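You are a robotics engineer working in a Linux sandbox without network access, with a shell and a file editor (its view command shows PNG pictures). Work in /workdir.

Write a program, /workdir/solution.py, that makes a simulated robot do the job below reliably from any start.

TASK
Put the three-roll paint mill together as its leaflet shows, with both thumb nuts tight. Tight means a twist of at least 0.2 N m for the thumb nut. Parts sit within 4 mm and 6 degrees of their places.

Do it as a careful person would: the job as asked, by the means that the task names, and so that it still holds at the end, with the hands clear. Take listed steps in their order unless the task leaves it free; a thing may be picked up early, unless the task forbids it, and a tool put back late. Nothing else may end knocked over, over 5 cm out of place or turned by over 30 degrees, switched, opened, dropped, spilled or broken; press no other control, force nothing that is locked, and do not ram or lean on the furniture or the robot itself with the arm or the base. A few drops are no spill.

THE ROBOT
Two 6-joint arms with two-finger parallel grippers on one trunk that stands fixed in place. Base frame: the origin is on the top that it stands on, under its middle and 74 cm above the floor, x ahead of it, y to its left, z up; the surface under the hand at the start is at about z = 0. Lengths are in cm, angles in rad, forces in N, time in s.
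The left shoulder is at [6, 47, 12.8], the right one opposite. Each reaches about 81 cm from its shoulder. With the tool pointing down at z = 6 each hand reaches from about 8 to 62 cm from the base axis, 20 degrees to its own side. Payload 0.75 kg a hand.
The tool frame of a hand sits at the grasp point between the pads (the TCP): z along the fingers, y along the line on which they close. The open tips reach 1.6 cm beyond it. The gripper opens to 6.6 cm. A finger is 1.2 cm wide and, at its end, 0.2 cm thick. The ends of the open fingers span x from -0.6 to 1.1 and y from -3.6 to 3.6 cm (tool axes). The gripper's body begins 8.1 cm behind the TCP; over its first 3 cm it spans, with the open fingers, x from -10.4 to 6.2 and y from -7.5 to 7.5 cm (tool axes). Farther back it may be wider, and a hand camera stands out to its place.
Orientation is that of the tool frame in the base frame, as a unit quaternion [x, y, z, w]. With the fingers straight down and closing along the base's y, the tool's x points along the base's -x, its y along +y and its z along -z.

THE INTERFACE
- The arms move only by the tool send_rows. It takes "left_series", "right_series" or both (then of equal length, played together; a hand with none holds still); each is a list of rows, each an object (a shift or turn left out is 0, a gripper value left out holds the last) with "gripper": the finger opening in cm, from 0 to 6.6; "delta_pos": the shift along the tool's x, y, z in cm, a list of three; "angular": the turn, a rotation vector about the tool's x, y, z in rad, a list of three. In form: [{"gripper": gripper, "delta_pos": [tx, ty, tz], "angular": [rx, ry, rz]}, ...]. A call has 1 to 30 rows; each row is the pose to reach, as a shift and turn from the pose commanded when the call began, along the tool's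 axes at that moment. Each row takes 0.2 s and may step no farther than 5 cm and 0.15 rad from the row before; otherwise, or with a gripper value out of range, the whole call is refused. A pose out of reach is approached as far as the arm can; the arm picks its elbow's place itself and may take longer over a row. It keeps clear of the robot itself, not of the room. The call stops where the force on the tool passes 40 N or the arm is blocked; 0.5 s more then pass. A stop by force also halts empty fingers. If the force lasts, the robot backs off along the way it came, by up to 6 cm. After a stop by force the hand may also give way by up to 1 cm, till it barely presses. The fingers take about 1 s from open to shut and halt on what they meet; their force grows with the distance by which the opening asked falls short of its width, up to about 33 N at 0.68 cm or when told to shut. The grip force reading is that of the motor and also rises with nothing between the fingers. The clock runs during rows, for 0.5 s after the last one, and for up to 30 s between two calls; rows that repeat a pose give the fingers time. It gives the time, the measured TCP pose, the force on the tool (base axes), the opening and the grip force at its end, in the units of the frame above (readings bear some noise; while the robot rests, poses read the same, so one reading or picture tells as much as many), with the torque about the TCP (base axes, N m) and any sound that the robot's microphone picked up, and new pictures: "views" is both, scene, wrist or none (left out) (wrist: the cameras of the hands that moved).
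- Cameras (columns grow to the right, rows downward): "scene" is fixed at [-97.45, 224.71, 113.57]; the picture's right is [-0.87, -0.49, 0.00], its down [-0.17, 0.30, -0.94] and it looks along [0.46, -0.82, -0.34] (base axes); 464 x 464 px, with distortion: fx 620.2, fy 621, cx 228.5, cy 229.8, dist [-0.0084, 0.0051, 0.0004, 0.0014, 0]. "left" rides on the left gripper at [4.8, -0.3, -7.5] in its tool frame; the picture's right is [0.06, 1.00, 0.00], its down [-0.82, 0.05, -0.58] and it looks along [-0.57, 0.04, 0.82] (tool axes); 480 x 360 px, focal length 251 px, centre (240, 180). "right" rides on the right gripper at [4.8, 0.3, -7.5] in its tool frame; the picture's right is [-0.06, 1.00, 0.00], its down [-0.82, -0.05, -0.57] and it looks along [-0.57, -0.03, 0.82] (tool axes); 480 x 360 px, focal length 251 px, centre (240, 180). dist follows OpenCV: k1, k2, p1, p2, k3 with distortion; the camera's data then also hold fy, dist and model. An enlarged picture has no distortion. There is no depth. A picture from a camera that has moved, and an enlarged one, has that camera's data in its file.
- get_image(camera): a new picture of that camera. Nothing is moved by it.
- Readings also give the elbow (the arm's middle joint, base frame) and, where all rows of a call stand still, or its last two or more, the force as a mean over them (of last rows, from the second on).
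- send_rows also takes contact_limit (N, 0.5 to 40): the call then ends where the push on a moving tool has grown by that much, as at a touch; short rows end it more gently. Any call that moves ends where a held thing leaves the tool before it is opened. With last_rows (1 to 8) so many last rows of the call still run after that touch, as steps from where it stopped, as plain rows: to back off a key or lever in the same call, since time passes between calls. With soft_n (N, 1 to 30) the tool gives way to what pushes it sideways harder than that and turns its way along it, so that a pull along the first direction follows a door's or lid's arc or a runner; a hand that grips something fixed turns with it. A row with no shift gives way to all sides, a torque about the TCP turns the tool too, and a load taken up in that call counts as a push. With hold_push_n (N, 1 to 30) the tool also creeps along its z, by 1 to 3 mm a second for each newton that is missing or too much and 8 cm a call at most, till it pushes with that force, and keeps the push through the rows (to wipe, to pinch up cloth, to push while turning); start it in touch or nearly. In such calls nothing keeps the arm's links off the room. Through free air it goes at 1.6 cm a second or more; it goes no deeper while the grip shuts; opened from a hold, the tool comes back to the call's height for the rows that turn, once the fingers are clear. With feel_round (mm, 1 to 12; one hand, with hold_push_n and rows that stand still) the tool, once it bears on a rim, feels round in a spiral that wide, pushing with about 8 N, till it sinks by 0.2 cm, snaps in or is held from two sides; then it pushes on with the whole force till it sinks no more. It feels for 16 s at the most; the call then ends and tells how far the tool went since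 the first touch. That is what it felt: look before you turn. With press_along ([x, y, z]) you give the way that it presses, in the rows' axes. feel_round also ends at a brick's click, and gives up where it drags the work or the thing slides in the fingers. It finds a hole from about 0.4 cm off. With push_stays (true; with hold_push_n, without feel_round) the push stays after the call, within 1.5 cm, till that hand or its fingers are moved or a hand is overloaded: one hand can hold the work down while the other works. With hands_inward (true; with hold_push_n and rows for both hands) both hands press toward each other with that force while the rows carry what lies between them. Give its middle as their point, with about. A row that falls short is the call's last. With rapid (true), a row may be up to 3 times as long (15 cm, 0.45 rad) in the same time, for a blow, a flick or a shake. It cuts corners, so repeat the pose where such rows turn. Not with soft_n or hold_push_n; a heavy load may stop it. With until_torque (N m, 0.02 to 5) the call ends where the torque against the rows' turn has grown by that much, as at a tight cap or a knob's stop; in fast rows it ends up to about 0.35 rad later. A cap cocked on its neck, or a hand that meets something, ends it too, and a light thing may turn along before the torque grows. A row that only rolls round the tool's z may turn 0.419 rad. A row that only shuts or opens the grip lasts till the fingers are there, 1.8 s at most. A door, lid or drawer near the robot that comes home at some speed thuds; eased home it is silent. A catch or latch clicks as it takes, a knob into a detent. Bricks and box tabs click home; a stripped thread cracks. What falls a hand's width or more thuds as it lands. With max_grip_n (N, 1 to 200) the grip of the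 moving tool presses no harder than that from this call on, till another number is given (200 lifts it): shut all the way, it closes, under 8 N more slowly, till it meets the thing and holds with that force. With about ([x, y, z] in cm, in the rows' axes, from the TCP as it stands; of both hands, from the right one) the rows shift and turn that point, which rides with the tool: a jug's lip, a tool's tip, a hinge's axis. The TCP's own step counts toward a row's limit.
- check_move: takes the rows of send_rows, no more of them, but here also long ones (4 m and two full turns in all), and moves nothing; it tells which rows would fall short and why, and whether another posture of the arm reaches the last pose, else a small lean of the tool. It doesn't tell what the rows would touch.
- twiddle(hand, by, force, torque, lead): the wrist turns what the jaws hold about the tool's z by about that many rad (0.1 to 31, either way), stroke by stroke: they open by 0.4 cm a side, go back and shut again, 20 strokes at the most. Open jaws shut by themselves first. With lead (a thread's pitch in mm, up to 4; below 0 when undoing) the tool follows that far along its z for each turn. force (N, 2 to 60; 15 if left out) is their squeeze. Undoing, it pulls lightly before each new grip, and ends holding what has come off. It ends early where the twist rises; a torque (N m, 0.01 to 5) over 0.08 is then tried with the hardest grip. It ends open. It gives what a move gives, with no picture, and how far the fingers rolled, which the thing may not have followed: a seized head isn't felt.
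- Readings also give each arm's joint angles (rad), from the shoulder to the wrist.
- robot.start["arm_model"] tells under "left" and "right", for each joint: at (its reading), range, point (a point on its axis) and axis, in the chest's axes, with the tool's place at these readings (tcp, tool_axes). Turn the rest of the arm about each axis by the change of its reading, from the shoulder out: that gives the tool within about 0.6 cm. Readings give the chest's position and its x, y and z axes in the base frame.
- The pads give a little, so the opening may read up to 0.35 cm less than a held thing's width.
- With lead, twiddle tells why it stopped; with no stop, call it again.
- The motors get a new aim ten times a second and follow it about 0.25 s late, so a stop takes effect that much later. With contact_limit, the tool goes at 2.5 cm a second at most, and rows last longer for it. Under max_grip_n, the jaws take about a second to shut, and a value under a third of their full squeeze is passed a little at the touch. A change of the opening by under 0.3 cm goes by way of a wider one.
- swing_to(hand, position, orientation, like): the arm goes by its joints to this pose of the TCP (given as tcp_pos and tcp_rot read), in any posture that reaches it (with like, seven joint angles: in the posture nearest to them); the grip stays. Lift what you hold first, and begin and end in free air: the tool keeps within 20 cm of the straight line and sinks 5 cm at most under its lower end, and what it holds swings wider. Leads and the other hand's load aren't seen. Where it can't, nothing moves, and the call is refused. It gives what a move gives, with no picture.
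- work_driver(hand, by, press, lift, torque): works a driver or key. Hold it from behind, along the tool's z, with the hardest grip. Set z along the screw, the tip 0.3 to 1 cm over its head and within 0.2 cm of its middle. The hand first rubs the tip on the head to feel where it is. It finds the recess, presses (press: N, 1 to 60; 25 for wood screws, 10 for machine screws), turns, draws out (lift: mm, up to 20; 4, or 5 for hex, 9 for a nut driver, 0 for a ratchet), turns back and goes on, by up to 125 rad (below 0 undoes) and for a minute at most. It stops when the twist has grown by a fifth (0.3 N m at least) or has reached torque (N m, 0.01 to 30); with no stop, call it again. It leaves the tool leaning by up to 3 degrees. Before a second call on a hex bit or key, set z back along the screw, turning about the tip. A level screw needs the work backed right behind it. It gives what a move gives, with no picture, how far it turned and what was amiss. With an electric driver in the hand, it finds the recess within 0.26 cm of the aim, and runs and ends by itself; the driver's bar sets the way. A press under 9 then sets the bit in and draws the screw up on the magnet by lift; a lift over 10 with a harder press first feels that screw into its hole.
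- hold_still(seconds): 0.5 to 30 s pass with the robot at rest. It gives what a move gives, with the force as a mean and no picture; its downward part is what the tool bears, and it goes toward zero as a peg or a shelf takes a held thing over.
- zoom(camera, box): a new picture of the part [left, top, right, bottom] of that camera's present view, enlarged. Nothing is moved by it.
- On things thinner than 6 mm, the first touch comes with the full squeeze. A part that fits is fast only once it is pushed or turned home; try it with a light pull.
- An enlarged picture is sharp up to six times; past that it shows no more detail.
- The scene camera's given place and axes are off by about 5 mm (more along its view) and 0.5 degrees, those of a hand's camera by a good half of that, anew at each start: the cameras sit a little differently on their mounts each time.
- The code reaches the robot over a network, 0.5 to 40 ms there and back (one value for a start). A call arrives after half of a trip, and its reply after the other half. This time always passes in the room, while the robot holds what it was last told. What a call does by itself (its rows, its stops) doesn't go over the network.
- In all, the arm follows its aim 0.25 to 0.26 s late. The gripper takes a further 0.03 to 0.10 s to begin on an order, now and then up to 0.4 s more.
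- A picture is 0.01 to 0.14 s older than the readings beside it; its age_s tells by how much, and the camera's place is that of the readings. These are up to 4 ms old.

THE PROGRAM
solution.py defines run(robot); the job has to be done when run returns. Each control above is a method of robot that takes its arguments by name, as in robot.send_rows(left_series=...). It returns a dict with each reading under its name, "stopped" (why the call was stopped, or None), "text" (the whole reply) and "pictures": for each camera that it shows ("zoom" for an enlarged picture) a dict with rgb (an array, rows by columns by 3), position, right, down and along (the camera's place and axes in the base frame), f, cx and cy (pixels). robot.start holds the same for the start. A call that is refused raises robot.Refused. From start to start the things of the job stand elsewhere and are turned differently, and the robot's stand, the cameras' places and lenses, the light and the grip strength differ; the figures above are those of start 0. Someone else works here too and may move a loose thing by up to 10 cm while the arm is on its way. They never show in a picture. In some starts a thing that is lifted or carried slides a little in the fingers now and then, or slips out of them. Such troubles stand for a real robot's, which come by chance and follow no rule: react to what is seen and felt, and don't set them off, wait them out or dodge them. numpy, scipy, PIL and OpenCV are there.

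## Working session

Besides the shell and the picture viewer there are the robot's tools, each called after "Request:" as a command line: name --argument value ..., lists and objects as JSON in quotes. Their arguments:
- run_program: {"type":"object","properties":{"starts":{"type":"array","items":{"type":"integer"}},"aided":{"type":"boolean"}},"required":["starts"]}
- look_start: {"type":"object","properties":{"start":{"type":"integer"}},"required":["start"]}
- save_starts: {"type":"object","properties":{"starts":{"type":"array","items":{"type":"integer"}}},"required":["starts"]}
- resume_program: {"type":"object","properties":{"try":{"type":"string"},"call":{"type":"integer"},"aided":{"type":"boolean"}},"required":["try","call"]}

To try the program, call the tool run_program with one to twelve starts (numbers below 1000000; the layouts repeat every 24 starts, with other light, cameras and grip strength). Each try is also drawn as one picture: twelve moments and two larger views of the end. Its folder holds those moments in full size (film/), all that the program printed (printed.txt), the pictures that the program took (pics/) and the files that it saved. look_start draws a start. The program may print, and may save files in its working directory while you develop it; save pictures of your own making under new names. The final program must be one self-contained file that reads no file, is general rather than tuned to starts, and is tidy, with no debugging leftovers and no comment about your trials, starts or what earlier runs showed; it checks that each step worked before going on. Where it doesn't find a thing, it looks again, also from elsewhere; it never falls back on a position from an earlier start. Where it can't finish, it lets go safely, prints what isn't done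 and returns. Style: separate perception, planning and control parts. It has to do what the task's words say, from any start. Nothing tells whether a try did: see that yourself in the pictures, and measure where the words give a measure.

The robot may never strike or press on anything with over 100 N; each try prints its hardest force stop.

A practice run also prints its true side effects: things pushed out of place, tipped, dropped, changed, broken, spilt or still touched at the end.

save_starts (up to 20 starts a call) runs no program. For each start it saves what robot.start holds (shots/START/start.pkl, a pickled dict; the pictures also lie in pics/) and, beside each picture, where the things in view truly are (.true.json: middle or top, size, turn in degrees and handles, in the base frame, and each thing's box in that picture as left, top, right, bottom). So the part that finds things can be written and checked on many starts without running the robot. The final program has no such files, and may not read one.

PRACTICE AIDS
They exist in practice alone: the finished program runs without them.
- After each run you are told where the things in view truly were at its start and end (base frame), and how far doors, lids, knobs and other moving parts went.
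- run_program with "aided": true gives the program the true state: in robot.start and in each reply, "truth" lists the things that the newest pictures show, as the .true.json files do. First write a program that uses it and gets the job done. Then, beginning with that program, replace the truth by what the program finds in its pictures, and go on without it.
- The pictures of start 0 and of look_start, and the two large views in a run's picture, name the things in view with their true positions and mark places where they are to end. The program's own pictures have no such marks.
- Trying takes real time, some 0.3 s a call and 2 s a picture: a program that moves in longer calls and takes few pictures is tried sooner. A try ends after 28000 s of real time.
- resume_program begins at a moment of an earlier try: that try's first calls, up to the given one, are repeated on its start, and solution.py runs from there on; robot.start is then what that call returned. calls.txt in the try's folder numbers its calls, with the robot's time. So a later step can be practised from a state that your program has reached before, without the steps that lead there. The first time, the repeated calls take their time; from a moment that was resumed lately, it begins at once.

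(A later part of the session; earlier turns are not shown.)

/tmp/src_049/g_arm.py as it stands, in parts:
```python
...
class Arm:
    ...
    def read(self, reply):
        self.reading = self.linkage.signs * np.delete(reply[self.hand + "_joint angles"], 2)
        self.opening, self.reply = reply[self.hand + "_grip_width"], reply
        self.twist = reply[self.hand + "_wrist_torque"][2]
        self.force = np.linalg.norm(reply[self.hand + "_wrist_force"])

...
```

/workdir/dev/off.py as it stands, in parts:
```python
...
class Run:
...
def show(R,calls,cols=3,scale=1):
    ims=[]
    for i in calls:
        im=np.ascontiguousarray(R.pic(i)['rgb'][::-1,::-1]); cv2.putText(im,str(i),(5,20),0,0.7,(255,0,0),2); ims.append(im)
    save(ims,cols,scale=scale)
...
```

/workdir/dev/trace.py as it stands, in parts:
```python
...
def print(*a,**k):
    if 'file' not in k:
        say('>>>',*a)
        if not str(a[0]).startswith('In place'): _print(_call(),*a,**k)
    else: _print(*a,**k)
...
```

```bash
cd /workdir; cat dev/off.py; cat dev/build.py; cat dev/ed.py; cat dev/trace.py | head -80; cat dev/ck.sh; cat dev/res.py
```

```text
import glob,pickle,json,sys,os,time
for _f in sorted(glob.glob('/workdir/src/*.py'))+['/workdir/dev/rec.py']: exec(compile(open(_f).read(),_f,'exec'))
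from PIL import Image
class Run:
    def __init__(s,name):
        s.dir=f"/workdir/runs/{name}"; s.log,s.notes=pickle.load(open(s.dir+'/log.pkl','rb'))
        s.files=sorted(glob.glob(s.dir+'/pics/*.png'),key=lambda f:int(os.path.basename(f).split('_')[0]))
        s.files=s.files[len(s.log[0][2]['pictures']):]
        s.index={}; k=0
        for i,(n,kw,r) in enumerate(s.log):
            if i==0: continue
            for c in sorted(r['pictures']): s.index[i,c]=s.files[k] if k<len(s.files) else None; k+=1
    def pic(s,i):
        c,p=list(s.log[i][2]['pictures'].items())[0]; return dict(p,rgb=np.array(Image.open(s.index[i,c]).convert('RGB')))
    def reply(s,i):
        r=dict(s.log[i][2]); r['pictures']={c:dict(p,rgb=np.array(Image.open(s.index[i,c] if i else f'{s.dir}/pics/000_{c}.png').convert('RGB'))) for c,p in r['pictures'].items()}; return r
    def truth(s,i,name): return [(t['centre'],t['yaw'],t['tilt']) for t in s.log[i][2].get('truth') or [] if name in t['name']]
def draw(view,items,others=(),scale=1,rot180=True):
    im=np.clip(view.raw,0,255).astype(np.uint8)
    if scale!=1: im=cv2.resize(im,None,fx=scale,fy=scale,interpolation=cv2.INTER_CUBIC)
    for k,(shape,place) in enumerate(items):
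        e=Edges(shape,place,view,list(others)+[x for j,x in enumerate(items) if j!=k])
        if not len(e): continue
        e.search(3)
        ok=((e.quality>0.3)&(np.abs(e.offsets)<1.3)).any(1)
        for p,o in zip(e.pixels,ok):
            cv2.circle(im,tuple(int(round(v)) for v in ((p+0.5)*scale-0.5)*8),8,(0,255,0) if o else (255,0,0),-1,cv2.LINE_AA,3)
    return np.ascontiguousarray(im[::-1,::-1]) if rot180 else im
def save(ims,cols,out='/tmp/m0.png',scale=1):
    h=max(i.shape[0] for i in ims); w=max(i.shape[1] for i in ims); rows=(len(ims)+cols-1)//cols
    M=np.zeros((rows*h,cols*w,3),np.uint8)
    for k,i in enumerate(ims): M[k//cols*h:k//cols*h+i.shape[0],k%cols*w:k%cols*w+i.shape[1]]=i
    if scale!=1: M=cv2.resize(M,None,fx=scale,fy=scale,interpolation=cv2.INTER_AREA)
    Image.fromarray(M).save(out)
def show(R,calls,cols=3,scale=1):
    ims=[]
    for i in calls:
        im=np.ascontiguousarray(R.pic(i)['rgb'][::-1,::-1]); cv2.putText(im,str(i),(5,20),0,0.7,(255,0,0),2); ims.append(im)
    save(ims,cols,scale=scale)
KINDS={k.name:k for k in LEAFLET_ORDER}
class Fake: Refused=KeyError
def offline(path):
    d=pickle.load(open('/workdir/runs/'+path+'.pkl','rb')); robot=Fake(); robot.start=d['start']; c=Job(robot); w=c.world
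    c.calibration.state,c.calibration.covariance=d['state'],d['cov']; w.frame_found=True; w.fixtures={s:p for s,p in ((POST,d['post']),(LEAFLET,d['leaf']),(RACK,d.get('rack'))) if p is not None}; w.clutter=Clutter.__new__(Clutter); w.clutter.__dict__=d['clutter']; w.clutter.field=w.clutter.field if d.get('v2') else w.clutter.distances(w.clutter.field<0)
    for n,p,s in d['things']:
        t=Thing(KINDS[n],p); t.seat=s; w.things.append(t)
    for a,(sl,rep,g) in zip(c.arms,d['arms']): a.slack=sl; a.read(rep); a.gains=g
    return c
def armat(R,c,i):
    hand=R.log[i][1]['camera']; arm=c.left if hand=='left' else c.right
    while hand+'_joint angles' not in R.log[i][2]: i-=1
    arm.read(R.log[i][2]); return arm
def fits(R,calls,tags=None,cols=3,base=0,scale=1):
    ims=[]; shapes={k.name:k.shape for k in LEAFLET_ORDER}; shapes.update(frame=FRAME,post=POST,rack=RACK)
    for c in calls:
        for i,t,n in R.notes:
            if t=='fit' and i+base==c and (tags is None or n['tag2'] in tags):
                v=View(R.pic(n['call']),n['gains'],(finger_shape(round(n['opening'],1)),inv(n['mount'])))
                im=draw(v,[(shapes[n['shape']],n['place'])],[(shapes[a],p) for a,p in n['others']],scale=scale); cv2.putText(im,'%d %s'%(c,n['tag2']),(5,20),0,0.7,(255,255,0),2); ims.append(im)
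    save(ims,cols)
def sight_at(R,c,i):
    arm=armat(R,c,i); F=(finger_shape(round(arm.opening,1)),inv(c.calibration.mount(arm.hand)))
    s=Sight(arm.hand,arm.reading,c.calibration,View(R.pic(i),arm.gains,F))
    if i+1<len(R.log) and R.log[i+1][0]=='zoom': s.views.append(View(R.pic(i+1),arm.gains,F))
    return s
import sys,glob
src=''.join(open(f).read().rstrip('\n')+'\n\n\n' for f in sorted(glob.glob('/workdir/src/*.py'))).rstrip('\n')+'\n'
for f in sys.argv[1:]: src+='\n\n'+open('/workdir/dev/'+f+'.py').read()
open('/workdir/solution.py','w').write(src)
def sub(f,a,b,n=1):
    f=f if '/' in f else 'src/'+f
    s=open(f).read(); assert s.count(a)>=1,(f,a)
    if n==1: assert s.count(a)==1,(f,a,s.count(a))
    open(f,'w').write(s.replace(a,b))
def between(f,a,b,new):
    f=f if '/' in f else 'src/'+f
    s=open(f).read(); i=s.index(a); j=s.index(b,i) if b else len(s); open(f,'w').write(s[:i]+new+s[j:])
import sys
def _t(name,near=None):
    L=[t for t in LOG[-1][2].get('truth') or [] if t['name']==TRUE_NAMES[name]]
    if near is not None: L.sort(key=lambda t:np.linalg.norm(np.array(t['centre'])-near))
    return ('%s y%d t%d'%(L[0]['centre'],L[0]['yaw'],L[0]['tilt']) if L else '-')
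def _call(): return len(LOG)-1+BASE[0]
BASE=[0]; OUT=open('trace.txt','w',buffering=1)
def say(*a): print('%d'%_call(),*a,file=OUT)
_print=print
def print(*a,**k):
    if 'file' not in k:
        say('>>>',*a)
        if not str(a[0]).startswith('In place'): _print(_call(),*a,**k)
    else: _print(*a,**k)
def wrap_method(cls,name,after=None,before=None):
    f=getattr(cls,name)
    def g(self,*a,**k):
        b=before(self,*a,**k) if before else None
        r=f(self,*a,**k)
        if after: after(self,r,b,*a,**k)
        return r
    setattr(cls,name,g)
def yawof(k,p): return wrap(heading(p)-(np.pi/2 if k is not CRANK else -np.pi/2))/DEG
LAST=[None]
_seek=seek_shape
def seek_shape(shape,guess,cov,views,others=(),**kw):
    f=_seek(shape,guess,cov,views,others,**kw); LAST[0]=(shape,guess,f,others,f.place.copy()); return f
def lastfit(tag):
    shape,guess,f,others,pl=LAST[0]; d=to_step(inv(guess@pose(shape.centre))@pl@pose(shape.centre))
    names={k.shape:k.name for k in LEAFLET_ORDER}; names.update({FRAME:'frame',POST:'post',RACK:'rack'})
    note('fit',tag2=tag,shape=names.get(shape),guess=guess,place=pl,others=[(names[s],p) for s,p in others if s in names],**VIEW[0])
    return 's%.2f n%d d%s %s'%(f.score,f.count,d[:3],np.degrees(d[3:]).round(1))
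VIEW=[None]
def _looked(arm,s,b,*a,**k):
    s.call=len(LOG)-len(s.views); VIEW[0]=dict(call=s.call,nviews=len(s.views),gains=arm.gains,opening=arm.opening,mount=arm.calibration.mount(arm.hand),camera=s.camera())
wrap_method(Arm,'look',_looked)
def _sent(arm,r,b,*a,**k):
    if r: say('   STOP',arm.reply['stopped'][:60],arm.reply[arm.hand+'_wrist_force'])
    for key,v in arm.reply.items():
        if key not in START[0] and key not in ('truth','pictures') and 'allow a turn' not in key and 'mean' not in key and not key.startswith('stop'): say('   NOTE',key[:80],str(v)[:90])
wrap_method(Arm,'send',_sent)
wrap_method(Cell,'fit_frame',lambda c,r,b,arm,s,least=0.45,seen_at=None: least<0.4 and say('   frame',r,lastfit('frame')))
wrap_method(Cell,'survey',lambda c,r,b,*a,**k: say('SURVEY',len(c.world.fixtures),[(t.kind.name[:5],t.centre.round().tolist()) for t in c.world.loose()],c.calibration.state[:3]))
def _refind(c,r,b,th,sights,reach):
    if reach==16 or not r or gap(b,th.place)[0]>1.5: say('  refind' if reach==16 else '  neighbour',th.kind.name,r,MERIT[-2 if th.handled and th.kind in FALLEN_PATTERNS else -1:],th.centre,'y%d'%yawof(th.kind,th.place),'up',th.place[2,:3].round(1),'moved %.1f'%gap(b,th.place)[0],'true',_t(th.kind.name,th.centre))
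MERIT=[0]
wrap_method(Pattern,'search',lambda p,r,b,*a,**k: MERIT.append(round(float(r.merit),2) if r else 0))
wrap_method(Cell,'refind',_refind,lambda c,th,*a: th.place.copy())
wrap_method(Handler,'measure',lambda c,p,b,arm,th,d: say('   measure',lastfit('measure'),'a%.2f'%AGREE[0],*(['NONE','true',_t(th.kind.name,th.centre)] if p is None else [apply(p,th.kind.shape.centre),'y%d'%yawof(th.kind,p),'true',_t(th.kind.name,apply(p,th.kind.shape.centre))])))
AGREE=[0]; wrap_method(Sight,'agreement',lambda s,r,b,*a: AGREE.__setitem__(0,r[0]))
def _held(c,r,b,arm,d,swung=False):
    k=arm.held.kind; p=arm.tool@arm.in_hand; e=apply(p,k.shape.centre); say('   held',lastfit('held'),'w',arm.opening,e,'y%d'%yawof(k,p),'true',_t(k.name,e))
wrap_method(Handler,'fit_held',_held)
wrap_method(Handler,'take',None,lambda c,th,t: say('TAKE',th.kind.name,t.arm.hand,'slant %d'%(slant(th.place@t.grip.tool)/DEG),'at',apply(t.grip.tool,(0.4,0,1.6)),'open',t.opening,'cost %.1f'%t.cost,'out',np.array(t.way_out).round(1).tolist()))
wrap_method(Handler,'push_home',None,lambda c,arm,seat,short: say(' SEAT short %.1f'%short,arm.joints))
wrap_method(Arm,'settle',lambda arm,r,b,t,tol,*a,**k: gap(arm.tool,t)[0]>1.5*tol and say('    unsettled %.2f'%tol,(arm.tool-t)[:3,3],arm.joints))
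wrap_method(Handler,'set_down',None,lambda c,arm,p: say(' SET DOWN',p[:3,3],'up',p[2,:3].round(1),'slant %d'%(slant(p@inv(arm.in_hand))/DEG)))
wrap_method(Handler,'misfit',lambda c,r,b,*a: say('   misfit left %.2f across %.2f angle %.1f'%(r[0],r[1],r[2]/DEG)))
AIM=[None]
wrap_method(Handler,'feel_in',lambda *a: AIM.__setitem__(0,None),lambda c,arm,aim,*a: AIM.__setitem__(0,aim))
wrap_method(Job,'recover',None,lambda c: AIM.__setitem__(0,None))
wrap_method(Arm,'trace',lambda arm,r,b,poses,**k: AIM[0] is not None and say('    rub' if len(poses)>5 else '    push',(poses[-1]@arm.in_hand-AIM[0])[:3,3],'->',(arm.tool@arm.in_hand-AIM[0])[:3,3],arm.reply[arm.hand+'_wrist_force']))
wrap_method(Fitter,'stroke',lambda c,r,b,arm,axis,hold,roll,**k: k and say('   stroke h%.1f'%(axis[2,3]-COMB_TOP),'q6 %.2f'%arm.joints[5],(arm.tool@inv(hold)-axis)[:3,3],'w',arm.opening,'T',arm.twist,arm.reply[arm.hand+'_wrist_force']))
wrap_method(Fitter,'tightness',lambda c,r,b,arm: say('  tightness %.2f'%r,[(x[2][arm.hand+'_wrist_torque'][2],x[2][arm.hand+'_grip_width']) for x in LOG[b:]]),lambda c,arm: len(LOG))
def _ck(c,kind,seat=None):
    n=sum(t.seat is not None for t in c.world.things); w=c.world
    if any(a.held for a in c.arms) or (n,kind) in DONE: return
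    DONE.add((n,kind))
    pickle.dump(dict(v2=1,start=START[0],state=c.calibration.state,cov=c.calibration.covariance,post=w.fixtures.get(POST),leaf=w.fixtures.get(LEAFLET),rack=w.fixtures.get(RACK),clutter=w.clutter.__dict__,
        things=[(t.kind.name,t.place,t.seat) for t in w.things],arms=[(a.slack,a.reply,a.gains) for a in c.arms],call=_call()),open(f'ck{n}{"" if kind else "c"}.pkl','wb'))
    say('CHECKPOINT',n,'call',_call())
Job.ATTEMPTS=6
DONE=set(); START=[None]
wrap_method(Job,'mount',None,_ck); wrap_method(Job,'clear_frame',None,lambda c:_ck(c,None))
def restore(robot,path):
    d=pickle.load(open('/workdir/runs/'+path+'.pkl','rb')); robot.start=START[0]=d['start']; c=Job(robot); BASE[0]=d['call']; w=c.world
    c.calibration.state,c.calibration.covariance=d['state'],d['cov']; w.frame_found=True; w.fixtures={s:p for s,p in ((POST,d['post']),(LEAFLET,d['leaf']),(RACK,d.get('rack'))) if p is not None}; w.clutter=Clutter.__new__(Clutter); w.clutter.__dict__=d['clutter']; w.clutter.field=w.clutter.field if d.get('v2') else w.clutter.distances(w.clutter.field<0)
    for n,p,s in d['things']:
        t=Thing([k for k in LEAFLET_ORDER if k.name==n][0],p); t.seat=s; w.things.append(t)
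    for a,(sl,rep,g) in zip(c.arms,d['arms']): a.slack=sl; a.read(rep); a.gains=g
#!/bin/bash
# dev/ck.sh RUN N [extra tails] : build a solution.py that goes on from a checkpoint
echo "CK='$1/ck$2'" > /workdir/dev/ckname.py; r=$1; n=$2; shift; shift
cd /workdir; python3 dev/build.py rec trace ckname res "$@"; grep "CHECKPOINT ${n%c} " runs/$r/trace.txt
@recorded
def run(robot):
    c=restore(robot,CK); c.prepare=lambda: None; c.pending=[p for p in c.pending if not c.world.seated_at(p[1])]
    try: c.assemble()
    except Trouble as e: print('Giving up',e)
    c.wind_up()
```

```bash
cd /workdir; cat src/d_vision.py
```

```text
# ======================================================================================
# Perception: fitting shapes to pictures
# ======================================================================================

# What each material looks like: its blueness (B - R) / (B + R), and its log brightness
# against the table's (nan where it varies too much to tell).
BLUENESS = np.array([0, 0.55, -0.65, 0.05, 0, 0, -0.42, 0, 0, np.nan])
BRIGHTNESS = np.array([0, -0.9, np.nan, -0.5, np.nan, -1.7, -0.6, np.nan, np.nan, np.nan])
SHADING = 0.45
GLARING_BRASS = (250, 205, 70)  # stands in where a highlight has bleached brass to a pale yellow


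class View:
    """One picture of a hand camera, white-balanced, with its lens.  `fingers` is their shape and
    pose in the camera: what they cover is left out."""

    def __init__(self, picture, gains=(1, 1, 1), fingers=None):
        self.picture, self.fingers = picture, fingers
        self.f, self.centre = picture["f"], np.array([picture["cx"] - 0.5, picture["cy"] - 0.5])
        self.raw = picture["rgb"].astype(np.float32) * np.array(gains, np.float32)
        glare = (picture["rgb"][..., :2].min(2) > 248) & (picture["rgb"][..., 2] < 248)
        self.raw[glare & (self.raw[..., 2] < 0.95 * self.raw[..., 1])] = GLARING_BRASS
        self.rgb = cv2.GaussianBlur(self.raw, (0, 0), 0.7)
        self.up = np.array([picture[axis][2] for axis in ("right", "down", "along")])
        self.clear = np.ones(self.rgb.shape[:2], np.uint8)
        for solid in fingers[0].solids if fingers else ():
            outline = cv2.convexHull(self.project(apply(fingers[1], solid.corners)).round().astype(np.int32))
            cv2.fillConvexPoly(self.clear, outline, 0)
        self.clear = cv2.erode(self.clear, np.ones((3, 3)), iterations=2 + int(self.f / 250), borderValue=0)

    def project(self, points):
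        return self.centre + self.f * points[..., :2] / np.maximum(points[..., 2:], 1e-3)

    def rays(self, pixels):
        return np.concatenate([(pixels - self.centre) / self.f, np.ones(pixels.shape[:-1] + (1,))], -1)

    def grid(self, stride):
        rows, columns = self.clear.shape
        return np.stack(np.meshgrid(np.arange(0, columns, stride), np.arange(0, rows, stride)), -1)

    def holds(self, pixels):
        index = np.clip(pixels + 0.5, 0, np.array(self.clear.shape[::-1]) - 1).astype(int)
        return self.clear[index[..., 1], index[..., 0]] > 0


def read_at(image, pixels):
    """Bilinear values of an image at a 2-D array of pixels."""
    return cv2.remap(image, pixels.astype(np.float32), None, cv2.INTER_LINEAR, borderMode=cv2.BORDER_REPLICATE)


def looks(rgb):
    """Blueness and log brightness, along the last axis."""
    red, blue = rgb[..., 0], rgb[..., 2]
    return np.stack([(blue - red) / (blue + red + 20), np.log((red + rgb[..., 1] + blue) / 3 + 8)], -1)


def cast_scene(scene, rays):
    """First hits of camera rays in a scene, which is a list of (shape, pose in the camera)."""
    depth, material, normal = np.full(len(rays), np.inf), np.full(len(rays), TABLE), np.zeros((len(rays), 3))
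    directions = unit(rays)
    for shape, place in scene:
        centre = apply(place, shape.centre)
        along = directions @ centre
        index = np.flatnonzero(centre @ centre - np.maximum(along, 0) ** 2 < shape.radius ** 2)
        if len(index):
            d, m, n = shape.cast(inv(place)[:3, 3], rays[index] @ place[:3, :3])
            nearer = d < depth[index]
            index = index[nearer]
            depth[index], material[index], normal[index] = d[nearer], m[nearer], n[nearer] @ place[:3, :3].T
    return depth, material, normal


class Edges:
    """The edges of a shape that a view should show, and the materials on their two sides."""

    def __init__(self, shape, place, view, others=(), spacing=4.0):
        rows = shape.edges(inv(place)[:3, 3])
        seen = apply(place, rows[:, :3])
        pixels = view.project(seen)
        along = view.project(seen + EDGE_STEP * rows[:, 3:6] @ place[:3, :3].T) - pixels
        length = np.linalg.norm(along, axis=1)
        usable = (seen[:, 2] > 2) & view.holds(pixels)
        turn = np.floor(np.cumsum(np.where(usable, np.minimum(length / spacing, 1), 0)))
        index = np.flatnonzero(usable & (np.diff(turn, prepend=0) > 0))
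        along = unit(along[index])
        pixels, normals, depth = pixels[index], np.column_stack([-along[:, 1], along[:, 0]]), seen[index, 2]

        rays = view.rays(pixels + np.array([-0.6, 0.6, -2.2, 2.2])[:, None, None] * normals).reshape(-1, 3)
        d, m, n = (a.reshape(4, len(index), *a.shape[1:]) for a in cast_scene([(shape, place), *others], rays))
        broad = (m[:2] == m[2:]).all(0)
        d, m, n = np.minimum(d[:2], 1e3), m[:2], n[:2]
        slack = 0.1 + 2.0 * np.sqrt(depth / view.f)
        own = np.abs(d - depth) < slack
        in_sight = own.any(0) & (d.min(0) > depth - slack)
        crease = (n[0] * n[1]).sum(1) < 0.8
        step = np.abs(d[0] - d[1]) > slack + 0.1
        keep = in_sight & broad & ((m[0] != m[1]) | crease | step) & (m != GRANITE).any(0)
        self.view, self.index = view, index[keep]
        self.points, self.normals, self.trust = rows[self.index, :3], normals[keep], rows[self.index, 6]
        self.pixels, m, n = pixels[keep], m[:, keep], n[:, keep]

        # The changes of tint, light and roughness that are due from one side to the other.
        shade = BRIGHTNESS[m] + SHADING * (n @ view.up - 1) * (m != TABLE)
        self.tint_due, self.light_due = (np.nan_to_num(a[1] - a[0])[:, None] for a in (BLUENESS[m], shade))
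        self.rough_due = ((m[1] == GRANITE) * 1.0 - (m[0] == GRANITE))[:, None]
        self.own_tint, self.open_side = BLUENESS[m][:, :, None], np.isin(m, (TABLE, HOLE))[:, :, None]
        self.taps = np.arange(-3, 4) if self.rough_due.any() else np.array([-3, 0, 3])
        self.tap_step = np.where(self.rough_due[:, 0] != 0, np.maximum(0.15 * view.f / depth[keep], 1.2), 0.5)

    def __len__(self):
        return len(self.points)

    def sample(self, pixels):
        """Mean colour and its scatter along each edge's direction (axis 0), at some pixels for each."""
        along = self.tap_step[:, None, None] * self.normals[:, None, ::-1] * [1, -1]
        colours = np.stack([read_at(self.view.rgb, pixels + k * along) for k in self.taps])
        return np.dstack([colours.mean(0), 3 * colours[..., 1].std(0) * np.abs(self.rough_due)])

    def likeness(self, before, after):
        """How well the samples on the two sides of a line suit each edge, from 0 to 1."""
        tint, light = np.moveaxis(looks(np.stack([before, after])), -1, 0)
        rough = np.stack([side[..., 3] / (3 * side[..., 1] + 25) + 0.02 for side in (before, after)])
        astray = np.where(self.open_side, 0, np.maximum(np.abs(tint - self.own_tint) - 0.12, 0))
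        tint, light = tint[1] - tint[0], light[1] - light[0]
        tinted = np.abs(self.tint_due) > 0.3
        by_tint = np.where(tinted, 2.2 * tint / np.where(tinted, self.tint_due, 1) - 0.2,
                           self.open_side.any(0) * (np.abs(tint) - 0.1) / 0.15)
        by_light = np.clip((np.abs(light) - 0.02) / 0.16, 0, 1) * np.where(
            light * np.sign(self.light_due) > 0, 1, np.clip(1.3 - 2 * np.abs(self.light_due), 0, 1))
        by_rough = 1.3 - 2 * (rough[0] / rough[1]) ** self.rough_due
        smooth_outside = np.clip(1.7 - 12 * np.where(self.rough_due > 0, rough[0], rough[1]), 0, 1)
        other_cue = np.where(tinted, 0, np.maximum(by_light * smooth_outside, by_rough))
        return np.clip(np.maximum(by_tint, other_cue), 0, 1) * np.exp(-(astray ** 2).sum(0) / 0.3 ** 2)

    def search(self, reach, count=4):
        """The best few places along each edge's normal where the picture has such an edge."""
        steps = np.arange(-reach - 2, reach + 3)
        line = self.pixels[:, None] + steps[:, None] * self.normals[:, None]
        samples = self.sample(line)
        slope = np.linalg.norm(samples[:, 2:] - samples[:, :-2], axis=2)
        left, middle, right = slope[:, :-2], slope[:, 1:-1], slope[:, 2:]
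        peak = (middle > left) & (middle >= right) & self.view.holds(line[:, 2:-2])
        quality = peak * self.likeness(samples[:, :-4], samples[:, 4:])
        quality *= 0.5 + 0.5 * middle / ((middle * (quality > 0.2)).max(1, keepdims=True) + 1e-6).clip(middle)
        offset = steps[2:-2] + 0.5 * (left - right) / np.minimum(left - 2 * middle + right, -1e-6)
        best = np.argsort(-quality, axis=1)[:, :count]
        self.quality = np.take_along_axis(quality, best, 1)
        self.offsets = np.where(self.quality > 0, np.take_along_axis(offset, best, 1), 0)

    def slide(self, reach, stride=2):
        """The best shift of all edges together, within reach pixels."""
        steps = np.arange(-reach, reach + 1, stride)
        shifts = np.stack(np.meshgrid(steps, steps), -1).reshape(-1, 2)
        middle, half = self.pixels[:, None] + shifts, stride * self.normals[:, None]
        likeness = self.likeness(self.sample(middle - half), self.sample(middle + half))
        return shifts[(self.trust @ (likeness * self.view.holds(middle))).argmax()]

    def jacobian(self, place):
        """How far each edge moves along its normal for a small step of the shape."""
        seen = apply(place, self.points)
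        pull = np.column_stack([self.normals, -(self.normals * seen[:, :2]).sum(1) / seen[:, 2]])
        pull = (pull * self.view.f / seen[:, 2:]) @ place[:3, :3]
        return np.hstack([pull, np.cross(self.points, pull)])


class Fit:
    """A shape's pose in the camera, its covariance, and the share of its edges that were found."""

    def __init__(self, place, covariance, score=0.0, count=0):
        self.place, self.covariance, self.score, self.count = place, covariance, score, count


EDGE_NOISE = 2.0


def fit_shape(shape, guess, covariance, views, others=(), start=None, reaches=(10, 5, 3)):
    """Pull a shape's edges onto those of the views.  guess and covariance are the prior."""
    place, prior = (guess if start is None else start), np.linalg.inv(covariance)
    result = Fit(place, covariance)
    for reach in reaches:
        edges = [e for e in (Edges(shape, place, view, others) for view in views) if len(e)]
        if sum(map(len, edges)) < 8:
            return Fit(place, covariance)
        for e in edges:
            e.search(reach)
        jacobian = np.vstack([e.jacobian(place) for e in edges])
        offsets, quality = np.vstack([e.offsets for e in edges]), np.vstack([e.quality for e in edges])
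        trust = np.concatenate([e.trust for e in edges])
        pull, step = prior @ to_step(inv(place) @ guess), np.zeros(6)
        for width in np.geomspace(0.6 * reach, max(0.6, 0.15 * reach), 8):
            vote = quality * np.exp(-0.5 * ((offsets - (jacobian @ step)[:, None]) / width) ** 2)
            total = vote.sum(1)
            weight = trust * total / (total + 0.15) / EDGE_NOISE ** 2
            aim = (vote * offsets).sum(1) / (total + 1e-9)
            information = prior + jacobian.T @ (weight[:, None] * jacobian)
            step = np.linalg.solve(information, pull + jacobian.T @ (weight * aim))
        found = (np.minimum(2 * quality, 1) * np.exp(-0.5 * ((offsets - (jacobian @ step)[:, None]) / 1.2) ** 4)).max(1)
        place = place @ to_pose(step)
        result = Fit(place, np.linalg.inv(information), found @ trust / trust.sum(), trust.sum())
    return result


def seek_shape(shape, guess, covariance, views, others=()):
    """fit_shape for a guess that may be far off: it also tries sliding the edges over the first view."""
    view, centre = views[0], apply(guess, shape.centre)
    doubt = carry(covariance, pose(-shape.centre))
    reach = 2.5 * view.f / np.linalg.norm(centre) * np.sqrt(np.linalg.eigvalsh(doubt[:3, :3]).max())
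    near = fit_shape(shape, guess, covariance, views, others, reaches=(7, 4, 3))
    edges = Edges(shape, guess, view, others if reach < 12 else (), spacing=6.0)
    if reach < 5 or len(edges) < 8:
        return near
    shift = edges.slide(2 * int(np.clip(reach / 2, 2, 18)))
    before, after = unit(view.rays(view.project(centre) + np.array([(0, 0), shift])))
    slid = pose(rotation=rot(np.cross(before, after))) @ guess
    far = fit_shape(shape, guess, covariance, views, others, slid, (8, 5, 3))
    return far if far.score > near.score + 0.02 else near


def white_balance(pictures):
    """Gains that make the bench grey, from one camera's pictures: it fills most of the pale parts
    of them that lie near the robot."""
    pale = [np.ones((1, 3))]
    for picture in pictures:
        view = View(picture)
        colours = cv2.blur(view.raw, (5, 5))[::4, ::4].reshape(-1, 3)
        ground = meet_level(camera_pose(picture), view.rays(view.grid(4)), 0).reshape(-1, 3)
        pale.append(colours[(colours.min(1) > 90) & (colours.max(1) < 245) & (colours.min(1) > 0.7 * colours.max(1))
                            & (np.abs(ground[:, 0] - 24) < 22) & (np.abs(ground[:, 1]) < 60)])
    pale = np.vstack(pale)
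    return np.median(pale.mean(1, keepdims=True) / pale, axis=0)


def camera_pose(picture):
    u, _, vt = np.linalg.svd(np.column_stack([picture["right"], picture["down"], picture["along"]]))
    return pose(picture["position"], u @ vt)


def meet_level(camera, rays, height):
    """Where a camera's rays meet a level plane."""
    rays = rays @ camera[:3, :3].T
    return camera[:3, 3] + rays * (height - camera[2, 3]) / np.minimum(rays[..., 2:], -1e-3)
```

```bash
cd /workdir; head -c 5000 runs/050_start51/trace.txt; ls runs/050_start51 | head -30; ls runs/050_start51/pics | head -120 | tr '\n' ' '
```

```text
65 SURVEY 3 [('crank', [33.0, -33.0, 5.0]), ('two-g', [35.0, 17.0, 3.0]), ('brass', [19.0, 9.0, 3.0]), ('black', [33.0, -5.0, 3.0]), ('apron', [48.0, -45.0, 1.0]), ('hoppe', [49.0, -26.0, 2.0]), ('beari', [16.0, -28.0, 2.0]), ('beari', [36.0, -20.0, 2.0]), ('thumb', [22.0, -40.0, 1.0]), ('thumb', [17.0, -7.0, 1.0])] [33.39 -3.81  0.  ]
65 CHECKPOINT 0 call 65
71   refind black-gear roll False [0] [32.91 -5.    3.13] y166 up [-0.  0.  1.] moved 0.0 true [32.9, -5.2, 3.2] y166 t0
74   refind black-gear roll False [0] [32.91 -5.    3.13] y166 up [-0.  0.  1.] moved 0.0 true [32.9, -5.2, 3.2] y166 t0
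77   refind black-gear roll False [0] [32.91 -5.    3.13] y166 up [-0.  0.  1.] moved 0.0 true [32.9, -5.2, 3.2] y166 t0
77 >>> Trouble: the black-gear roll is not where it was
79 CHECKPOINT 0 call 79
87   refind two-gear roll True [0.58] [34.69 17.66  3.35] y-89 up [ 0. -0.  1.] moved 0.6 true [34.9, 17.5, 3.4] y-90 t0
87    misfit left -3.81 across 21.51 angle 0.2
87 TAKE two-gear roll left slant 0 at [ 0.   0.4 -0.7] open 6.0 cost 0.0 out [[0.0, 0.0, 5.0]]
91    measure s0.64 n426 d[0.14 0.02 0.17] [ 0.4 -0.   0.1] a0.43 [34.83 17.69  3.52] y-89 true [34.9, 17.5, 3.4] y-90 t0
96    measure s0.62 n407 d[ 0.01 -0.01 -0.08] [0.3 0.  0.1] a0.25 [34.84 17.68  3.45] y-89 true [34.9, 17.5, 3.4] y-90 t0
104    held s0.57 n193 d[ 0.01 -0.    0.02] [-0.   0.   0.1] w 3.94 [34.5  17.84  7.77] y-89 true [34.6, 17.6, 7.8] y-90 t1
107    held s0.47 n191 d[ 0.   -0.01 -0.02] [0.1 0.  0. ] w 3.94 [33.58 -4.01 15.38] y-89 true [33.6, -4.2, 15.4] y-90 t16
107    frame True s0.84 n128 d[-0.01  0.07 -0.01] [ 0.2 -0.1 -0.2]
110    held s0.52 n205 d[-0.01 -0.01  0.01] [-0.1 -0.  -0.1] w 3.94 [33.23 -3.71 13.31] y-89 true [33.2, -3.9, 13.4] y-90 t15
110    frame True s0.89 n204 d[ 0.03  0.05 -0.05] [0.  0.  0.1]
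110  SEAT short 0.0 [-1.16  0.8   0.64  0.24  1.61  0.43]
115     unsettled 0.12 [-0.17 -0.03  0.24] [-1.16  0.79  0.64  0.23  1.6   0.43]
116     push [0.   0.   5.89] -> [-0.01 -0.05  5.96] [-3.3, 6.8, -4.1]
117     push [0.   0.03 5.41] -> [ 0.22 -0.04  5.56] [6.3, -15.1, -2.5]
118     push [-0.13  0.05  5.01] -> [0.07 0.04 4.64] [7.3, -17.5, -1.6]
119     push [-0.17  0.03  4.09] -> [0.11 0.07 3.86] [6.6, -13.3, -3.2]
120     push [-0.23 -0.01  3.31] -> [-0.09 -0.08  2.95] [7.9, -16.0, -1.7]
121     push [-0.18  0.04  2.4 ] -> [0.04 0.   2.16] [8.5, -15.4, -3.4]
122     push [-0.21  0.04  1.61] -> [ 0.03 -0.    1.38] [7.3, -16.5, -3.0]
123     push [-0.22  0.04  0.83] -> [-0.    0.02  0.77] [6.9, -15.0, -4.2]
124     push [-0.22  0.03  0.22] -> [-0.   -0.01  0.39] [5.7, -12.5, -2.7]
125     push [-0.22  0.04 -0.16] -> [ 0.   -0.04  0.18] [6.8, -13.0, -0.7]
126     push [-0.22  0.06 -0.37] -> [ 0.05 -0.07  0.22] [6.1, -11.6, -0.3]
127    held s0.66 n219 d[0.01 0.02 0.03] [1.  0.  0.1] w 3.94 [33.44 -3.86  7.41] y-89 true [33.4, -4.0, 7.4] y-90 t16
127    misfit left 0.25 across 0.07 angle 0.6
135    frame True s0.78 n502 d[-0.01 -0.01  0.04] [-0.   0.   0.1]
137    measure s0.43 n381 d[ 0.02 -0.05  0.16] [-1.3 -0.   0.4] a0.49 [33.38 -3.84  7.32] y-89 true [33.4, -4.0, 7.3] y-90 t11
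137    misfit left 0.16 across 0.05 angle 1.4
137 >>> In place: two-gear roll
137 CHECKPOINT 1 call 137
144   refind brass-gear roll True [0.7] [19.47  8.47  2.34] y63 up [ 0.  -0.1  1. ] moved 0.3 true [19.6, 8.4, 2.3] y63 t3
144    misfit left -4.82 across 22.11 angle 152.7
144 TAKE brass-gear roll right slant 3 at [ 0.  -0.7 -0.7] open 6.0 cost 0.0 out [[0.0, 0.0, 5.0]]
151    measure s0.84 n336 d[-0.2  -0.44  0.04] [ 1.1 -0.  -0.1] a0.24 [19.84  8.78  2.4 ] y62 true [19.6, 8.4, 2.3] y63 t3
155    measure s0.63 n515 d[ 0.03  0.1  -0.09] [-1.1 -0.   0.1] a0.25 [19.78  8.71  2.31] y63 true [19.6, 8.4, 2.3] y63 t3
164    held s0.72 n176 d[ 0.02  0.16 -0.25] [2.5 0.  0.3] w 3.94 [19.53  8.24  5.76] y63 true [19.4, 8.1, 6.0] y63 t3
167    held s0.59 n155 d[-0.03 -0.03  0.1 ] [-0.7  0.1 -0.2] w 3.94 [37.39 -4.38 17.92] y-89 true [37.3, -4.5, 17.9] y-90 t3
167    frame True s0.85 n140 d[0.04 0.01 0.13] [ 0.2 -0.1  0.2]
171    held s0.46 n161 d[ 0.01 -0.13  0.33] [-3.6 -0.   0.2] w 3.94 [37.56 -4.39 13.76] y-89 true [37.5, -4.4, 13.6] y-90 t2
171    frame True s0.66 n163 d[0.07 0.02 0.02] [ 0.1  0.  -0.2]
171  SEAT short 1.6 [ 0.95  0.69  0.79 -0.02  1.68 -0.63]
177     push [0.   0.   5.63] -> [ 0.07 -0.01  5.54] [-2.1, -1.3, -2.8]
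178     push [-0.04  0.01  4.99] -> [0.01 0.06 5.33] [8.4, 12.2, 0.0]
179     push [-0.05 -0.03  4.78] -> [0.04 0.09 5.29] [8.3, 11.6, 0.4]
181     rub [-0.07 -0.08  4.66] -> [-0.15 -0.16  4.92] [1.8, 1.4, -5.9]
182    held s0.56 n157 d[-0.02 -0.02 -0.15] [-1.9 -0.  -0. ] w 3.94 [37.35 -4.5  11.93] y-89 true [37.4, -4.4, 11.9] y-90 t3
183     push [-0.17 -0.18  4.2 ] -> [-0.09 -0.22  3.94] [9.8, 13.3, -3.8]
184     push [-0.21 -0.16  3.39] -> [-0.16 -0.14  3.32] [8.3, 10.8, -4.3]
185     push [-0.22 -0.18  2.77] -> [-0.17 -0.15  2.75] [8.2, 10.4, -4.4]
186     push [-0.22 -0.2   2.2 ] -> [-0.08 -0.11  2.4 ] [7.8, 8.4, -3.calls.txt
ck0.pkl
ck0c.pkl
ck1.pkl
ck2.pkl
film
film.png
log.pkl
pics
printed.txt
solution.py
trace.txt
000_left.json 000_left.png 000_right.json 000_right.png 000_scene.json 000_scene.png 001_right.json 001_right.png 002_zoom.json 002_zoom.png 004_right.json 004_right.png 007_right.json 007_right.png 009_right.json 009_right.png 013_right.json 013_right.png 017_right.json 017_right.png 020_right.json 020_right.png 021_left.json 021_left.png 022_zoom.json 022_zoom.png 027_left.json 027_left.png 030_left.json 030_left.png 032_left.json 032_left.png 036_left.json 036_left.png 040_left.json 040_left.png 043_left.json 043_left.png 045_left.json 045_left.png 048_left.json 048_left.png 050_left.json 050_left.png 052_left.json 052_left.png 055_left.json 055_left.png 057_left.json 057_left.png 061_right.json 061_right.png 064_right.json 064_right.png 066_right.json 066_right.png 068_right.json 068_right.png 071_right.json 071_right.png 073_right.json 073_right.png 076_right.json 076_right.png 078_right.json 078_right.png 081_right.json 081_right.png 084_right.json 084_right.png 085_zoom.json 085_zoom.png 087_right.json 087_right.png 088_zoom.json 088_zoom.png 091_right.json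 091_right.png 092_zoom.json 092_zoom.png 094_right.json 094_right.png 095_zoom.json 095_zoom.png 102_left.json 102_left.png 104_zoom.json 104_zoom.png 106_left.json 106_left.png 107_zoom.json 107_zoom.png 111_left.json 111_left.png 112_zoom.json 112_zoom.png 116_left.json 116_left.png 117_zoom.json 117_zoom.png 126_left.json 126_left.png 129_left.json 129_left.png 133_left.json 133_left.png 151_left.json 151_left.png 160_right.json 160_right.png 161_right.json 161_right.png 162_zoom.json 162_zoom.png 166_left.json 166_left.png 167_zoom.json 167_zoom.png 169_left.json 169_left.png 
```

```bash
cd /workdir; cat > /tmp/a.py <<'E'
exec(open('/workdir/dev/off.py').read())
R=Run('050_start51')
for i in range(60,82): print(i,R.log[i][0],{k:v for k,v in R.log[i][1].items() if 'series' not in k})
show(R,[i for i in range(66,79) if R.log[i][2]['pictures']],cols=4,scale=0.8)
E
python3 /tmp/a.py
```

```text
60 send_rows {}
61 get_image {'camera': 'right'}
62 send_rows {}
63 get_image {'camera': 'right'}
64 send_rows {}
65 get_image {'camera': 'right'}
66 send_rows {}
67 get_image {'camera': 'right'}
68 zoom {'camera': 'right', 'box': [163, 35, 339, 167]}
69 send_rows {}
70 get_image {'camera': 'right'}
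71 zoom {'camera': 'right', 'box': [134, 11, 330, 158]}
72 send_rows {}
73 get_image {'camera': 'right'}
74 zoom {'camera': 'right', 'box': [165, 30, 325, 150]}
75 send_rows {}
76 get_image {'camera': 'right'}
77 zoom {'camera': 'right', 'box': [183, 50, 299, 137]}
78 send_rows {}
79 send_rows {}
80 send_rows {}
81 send_rows {}
```

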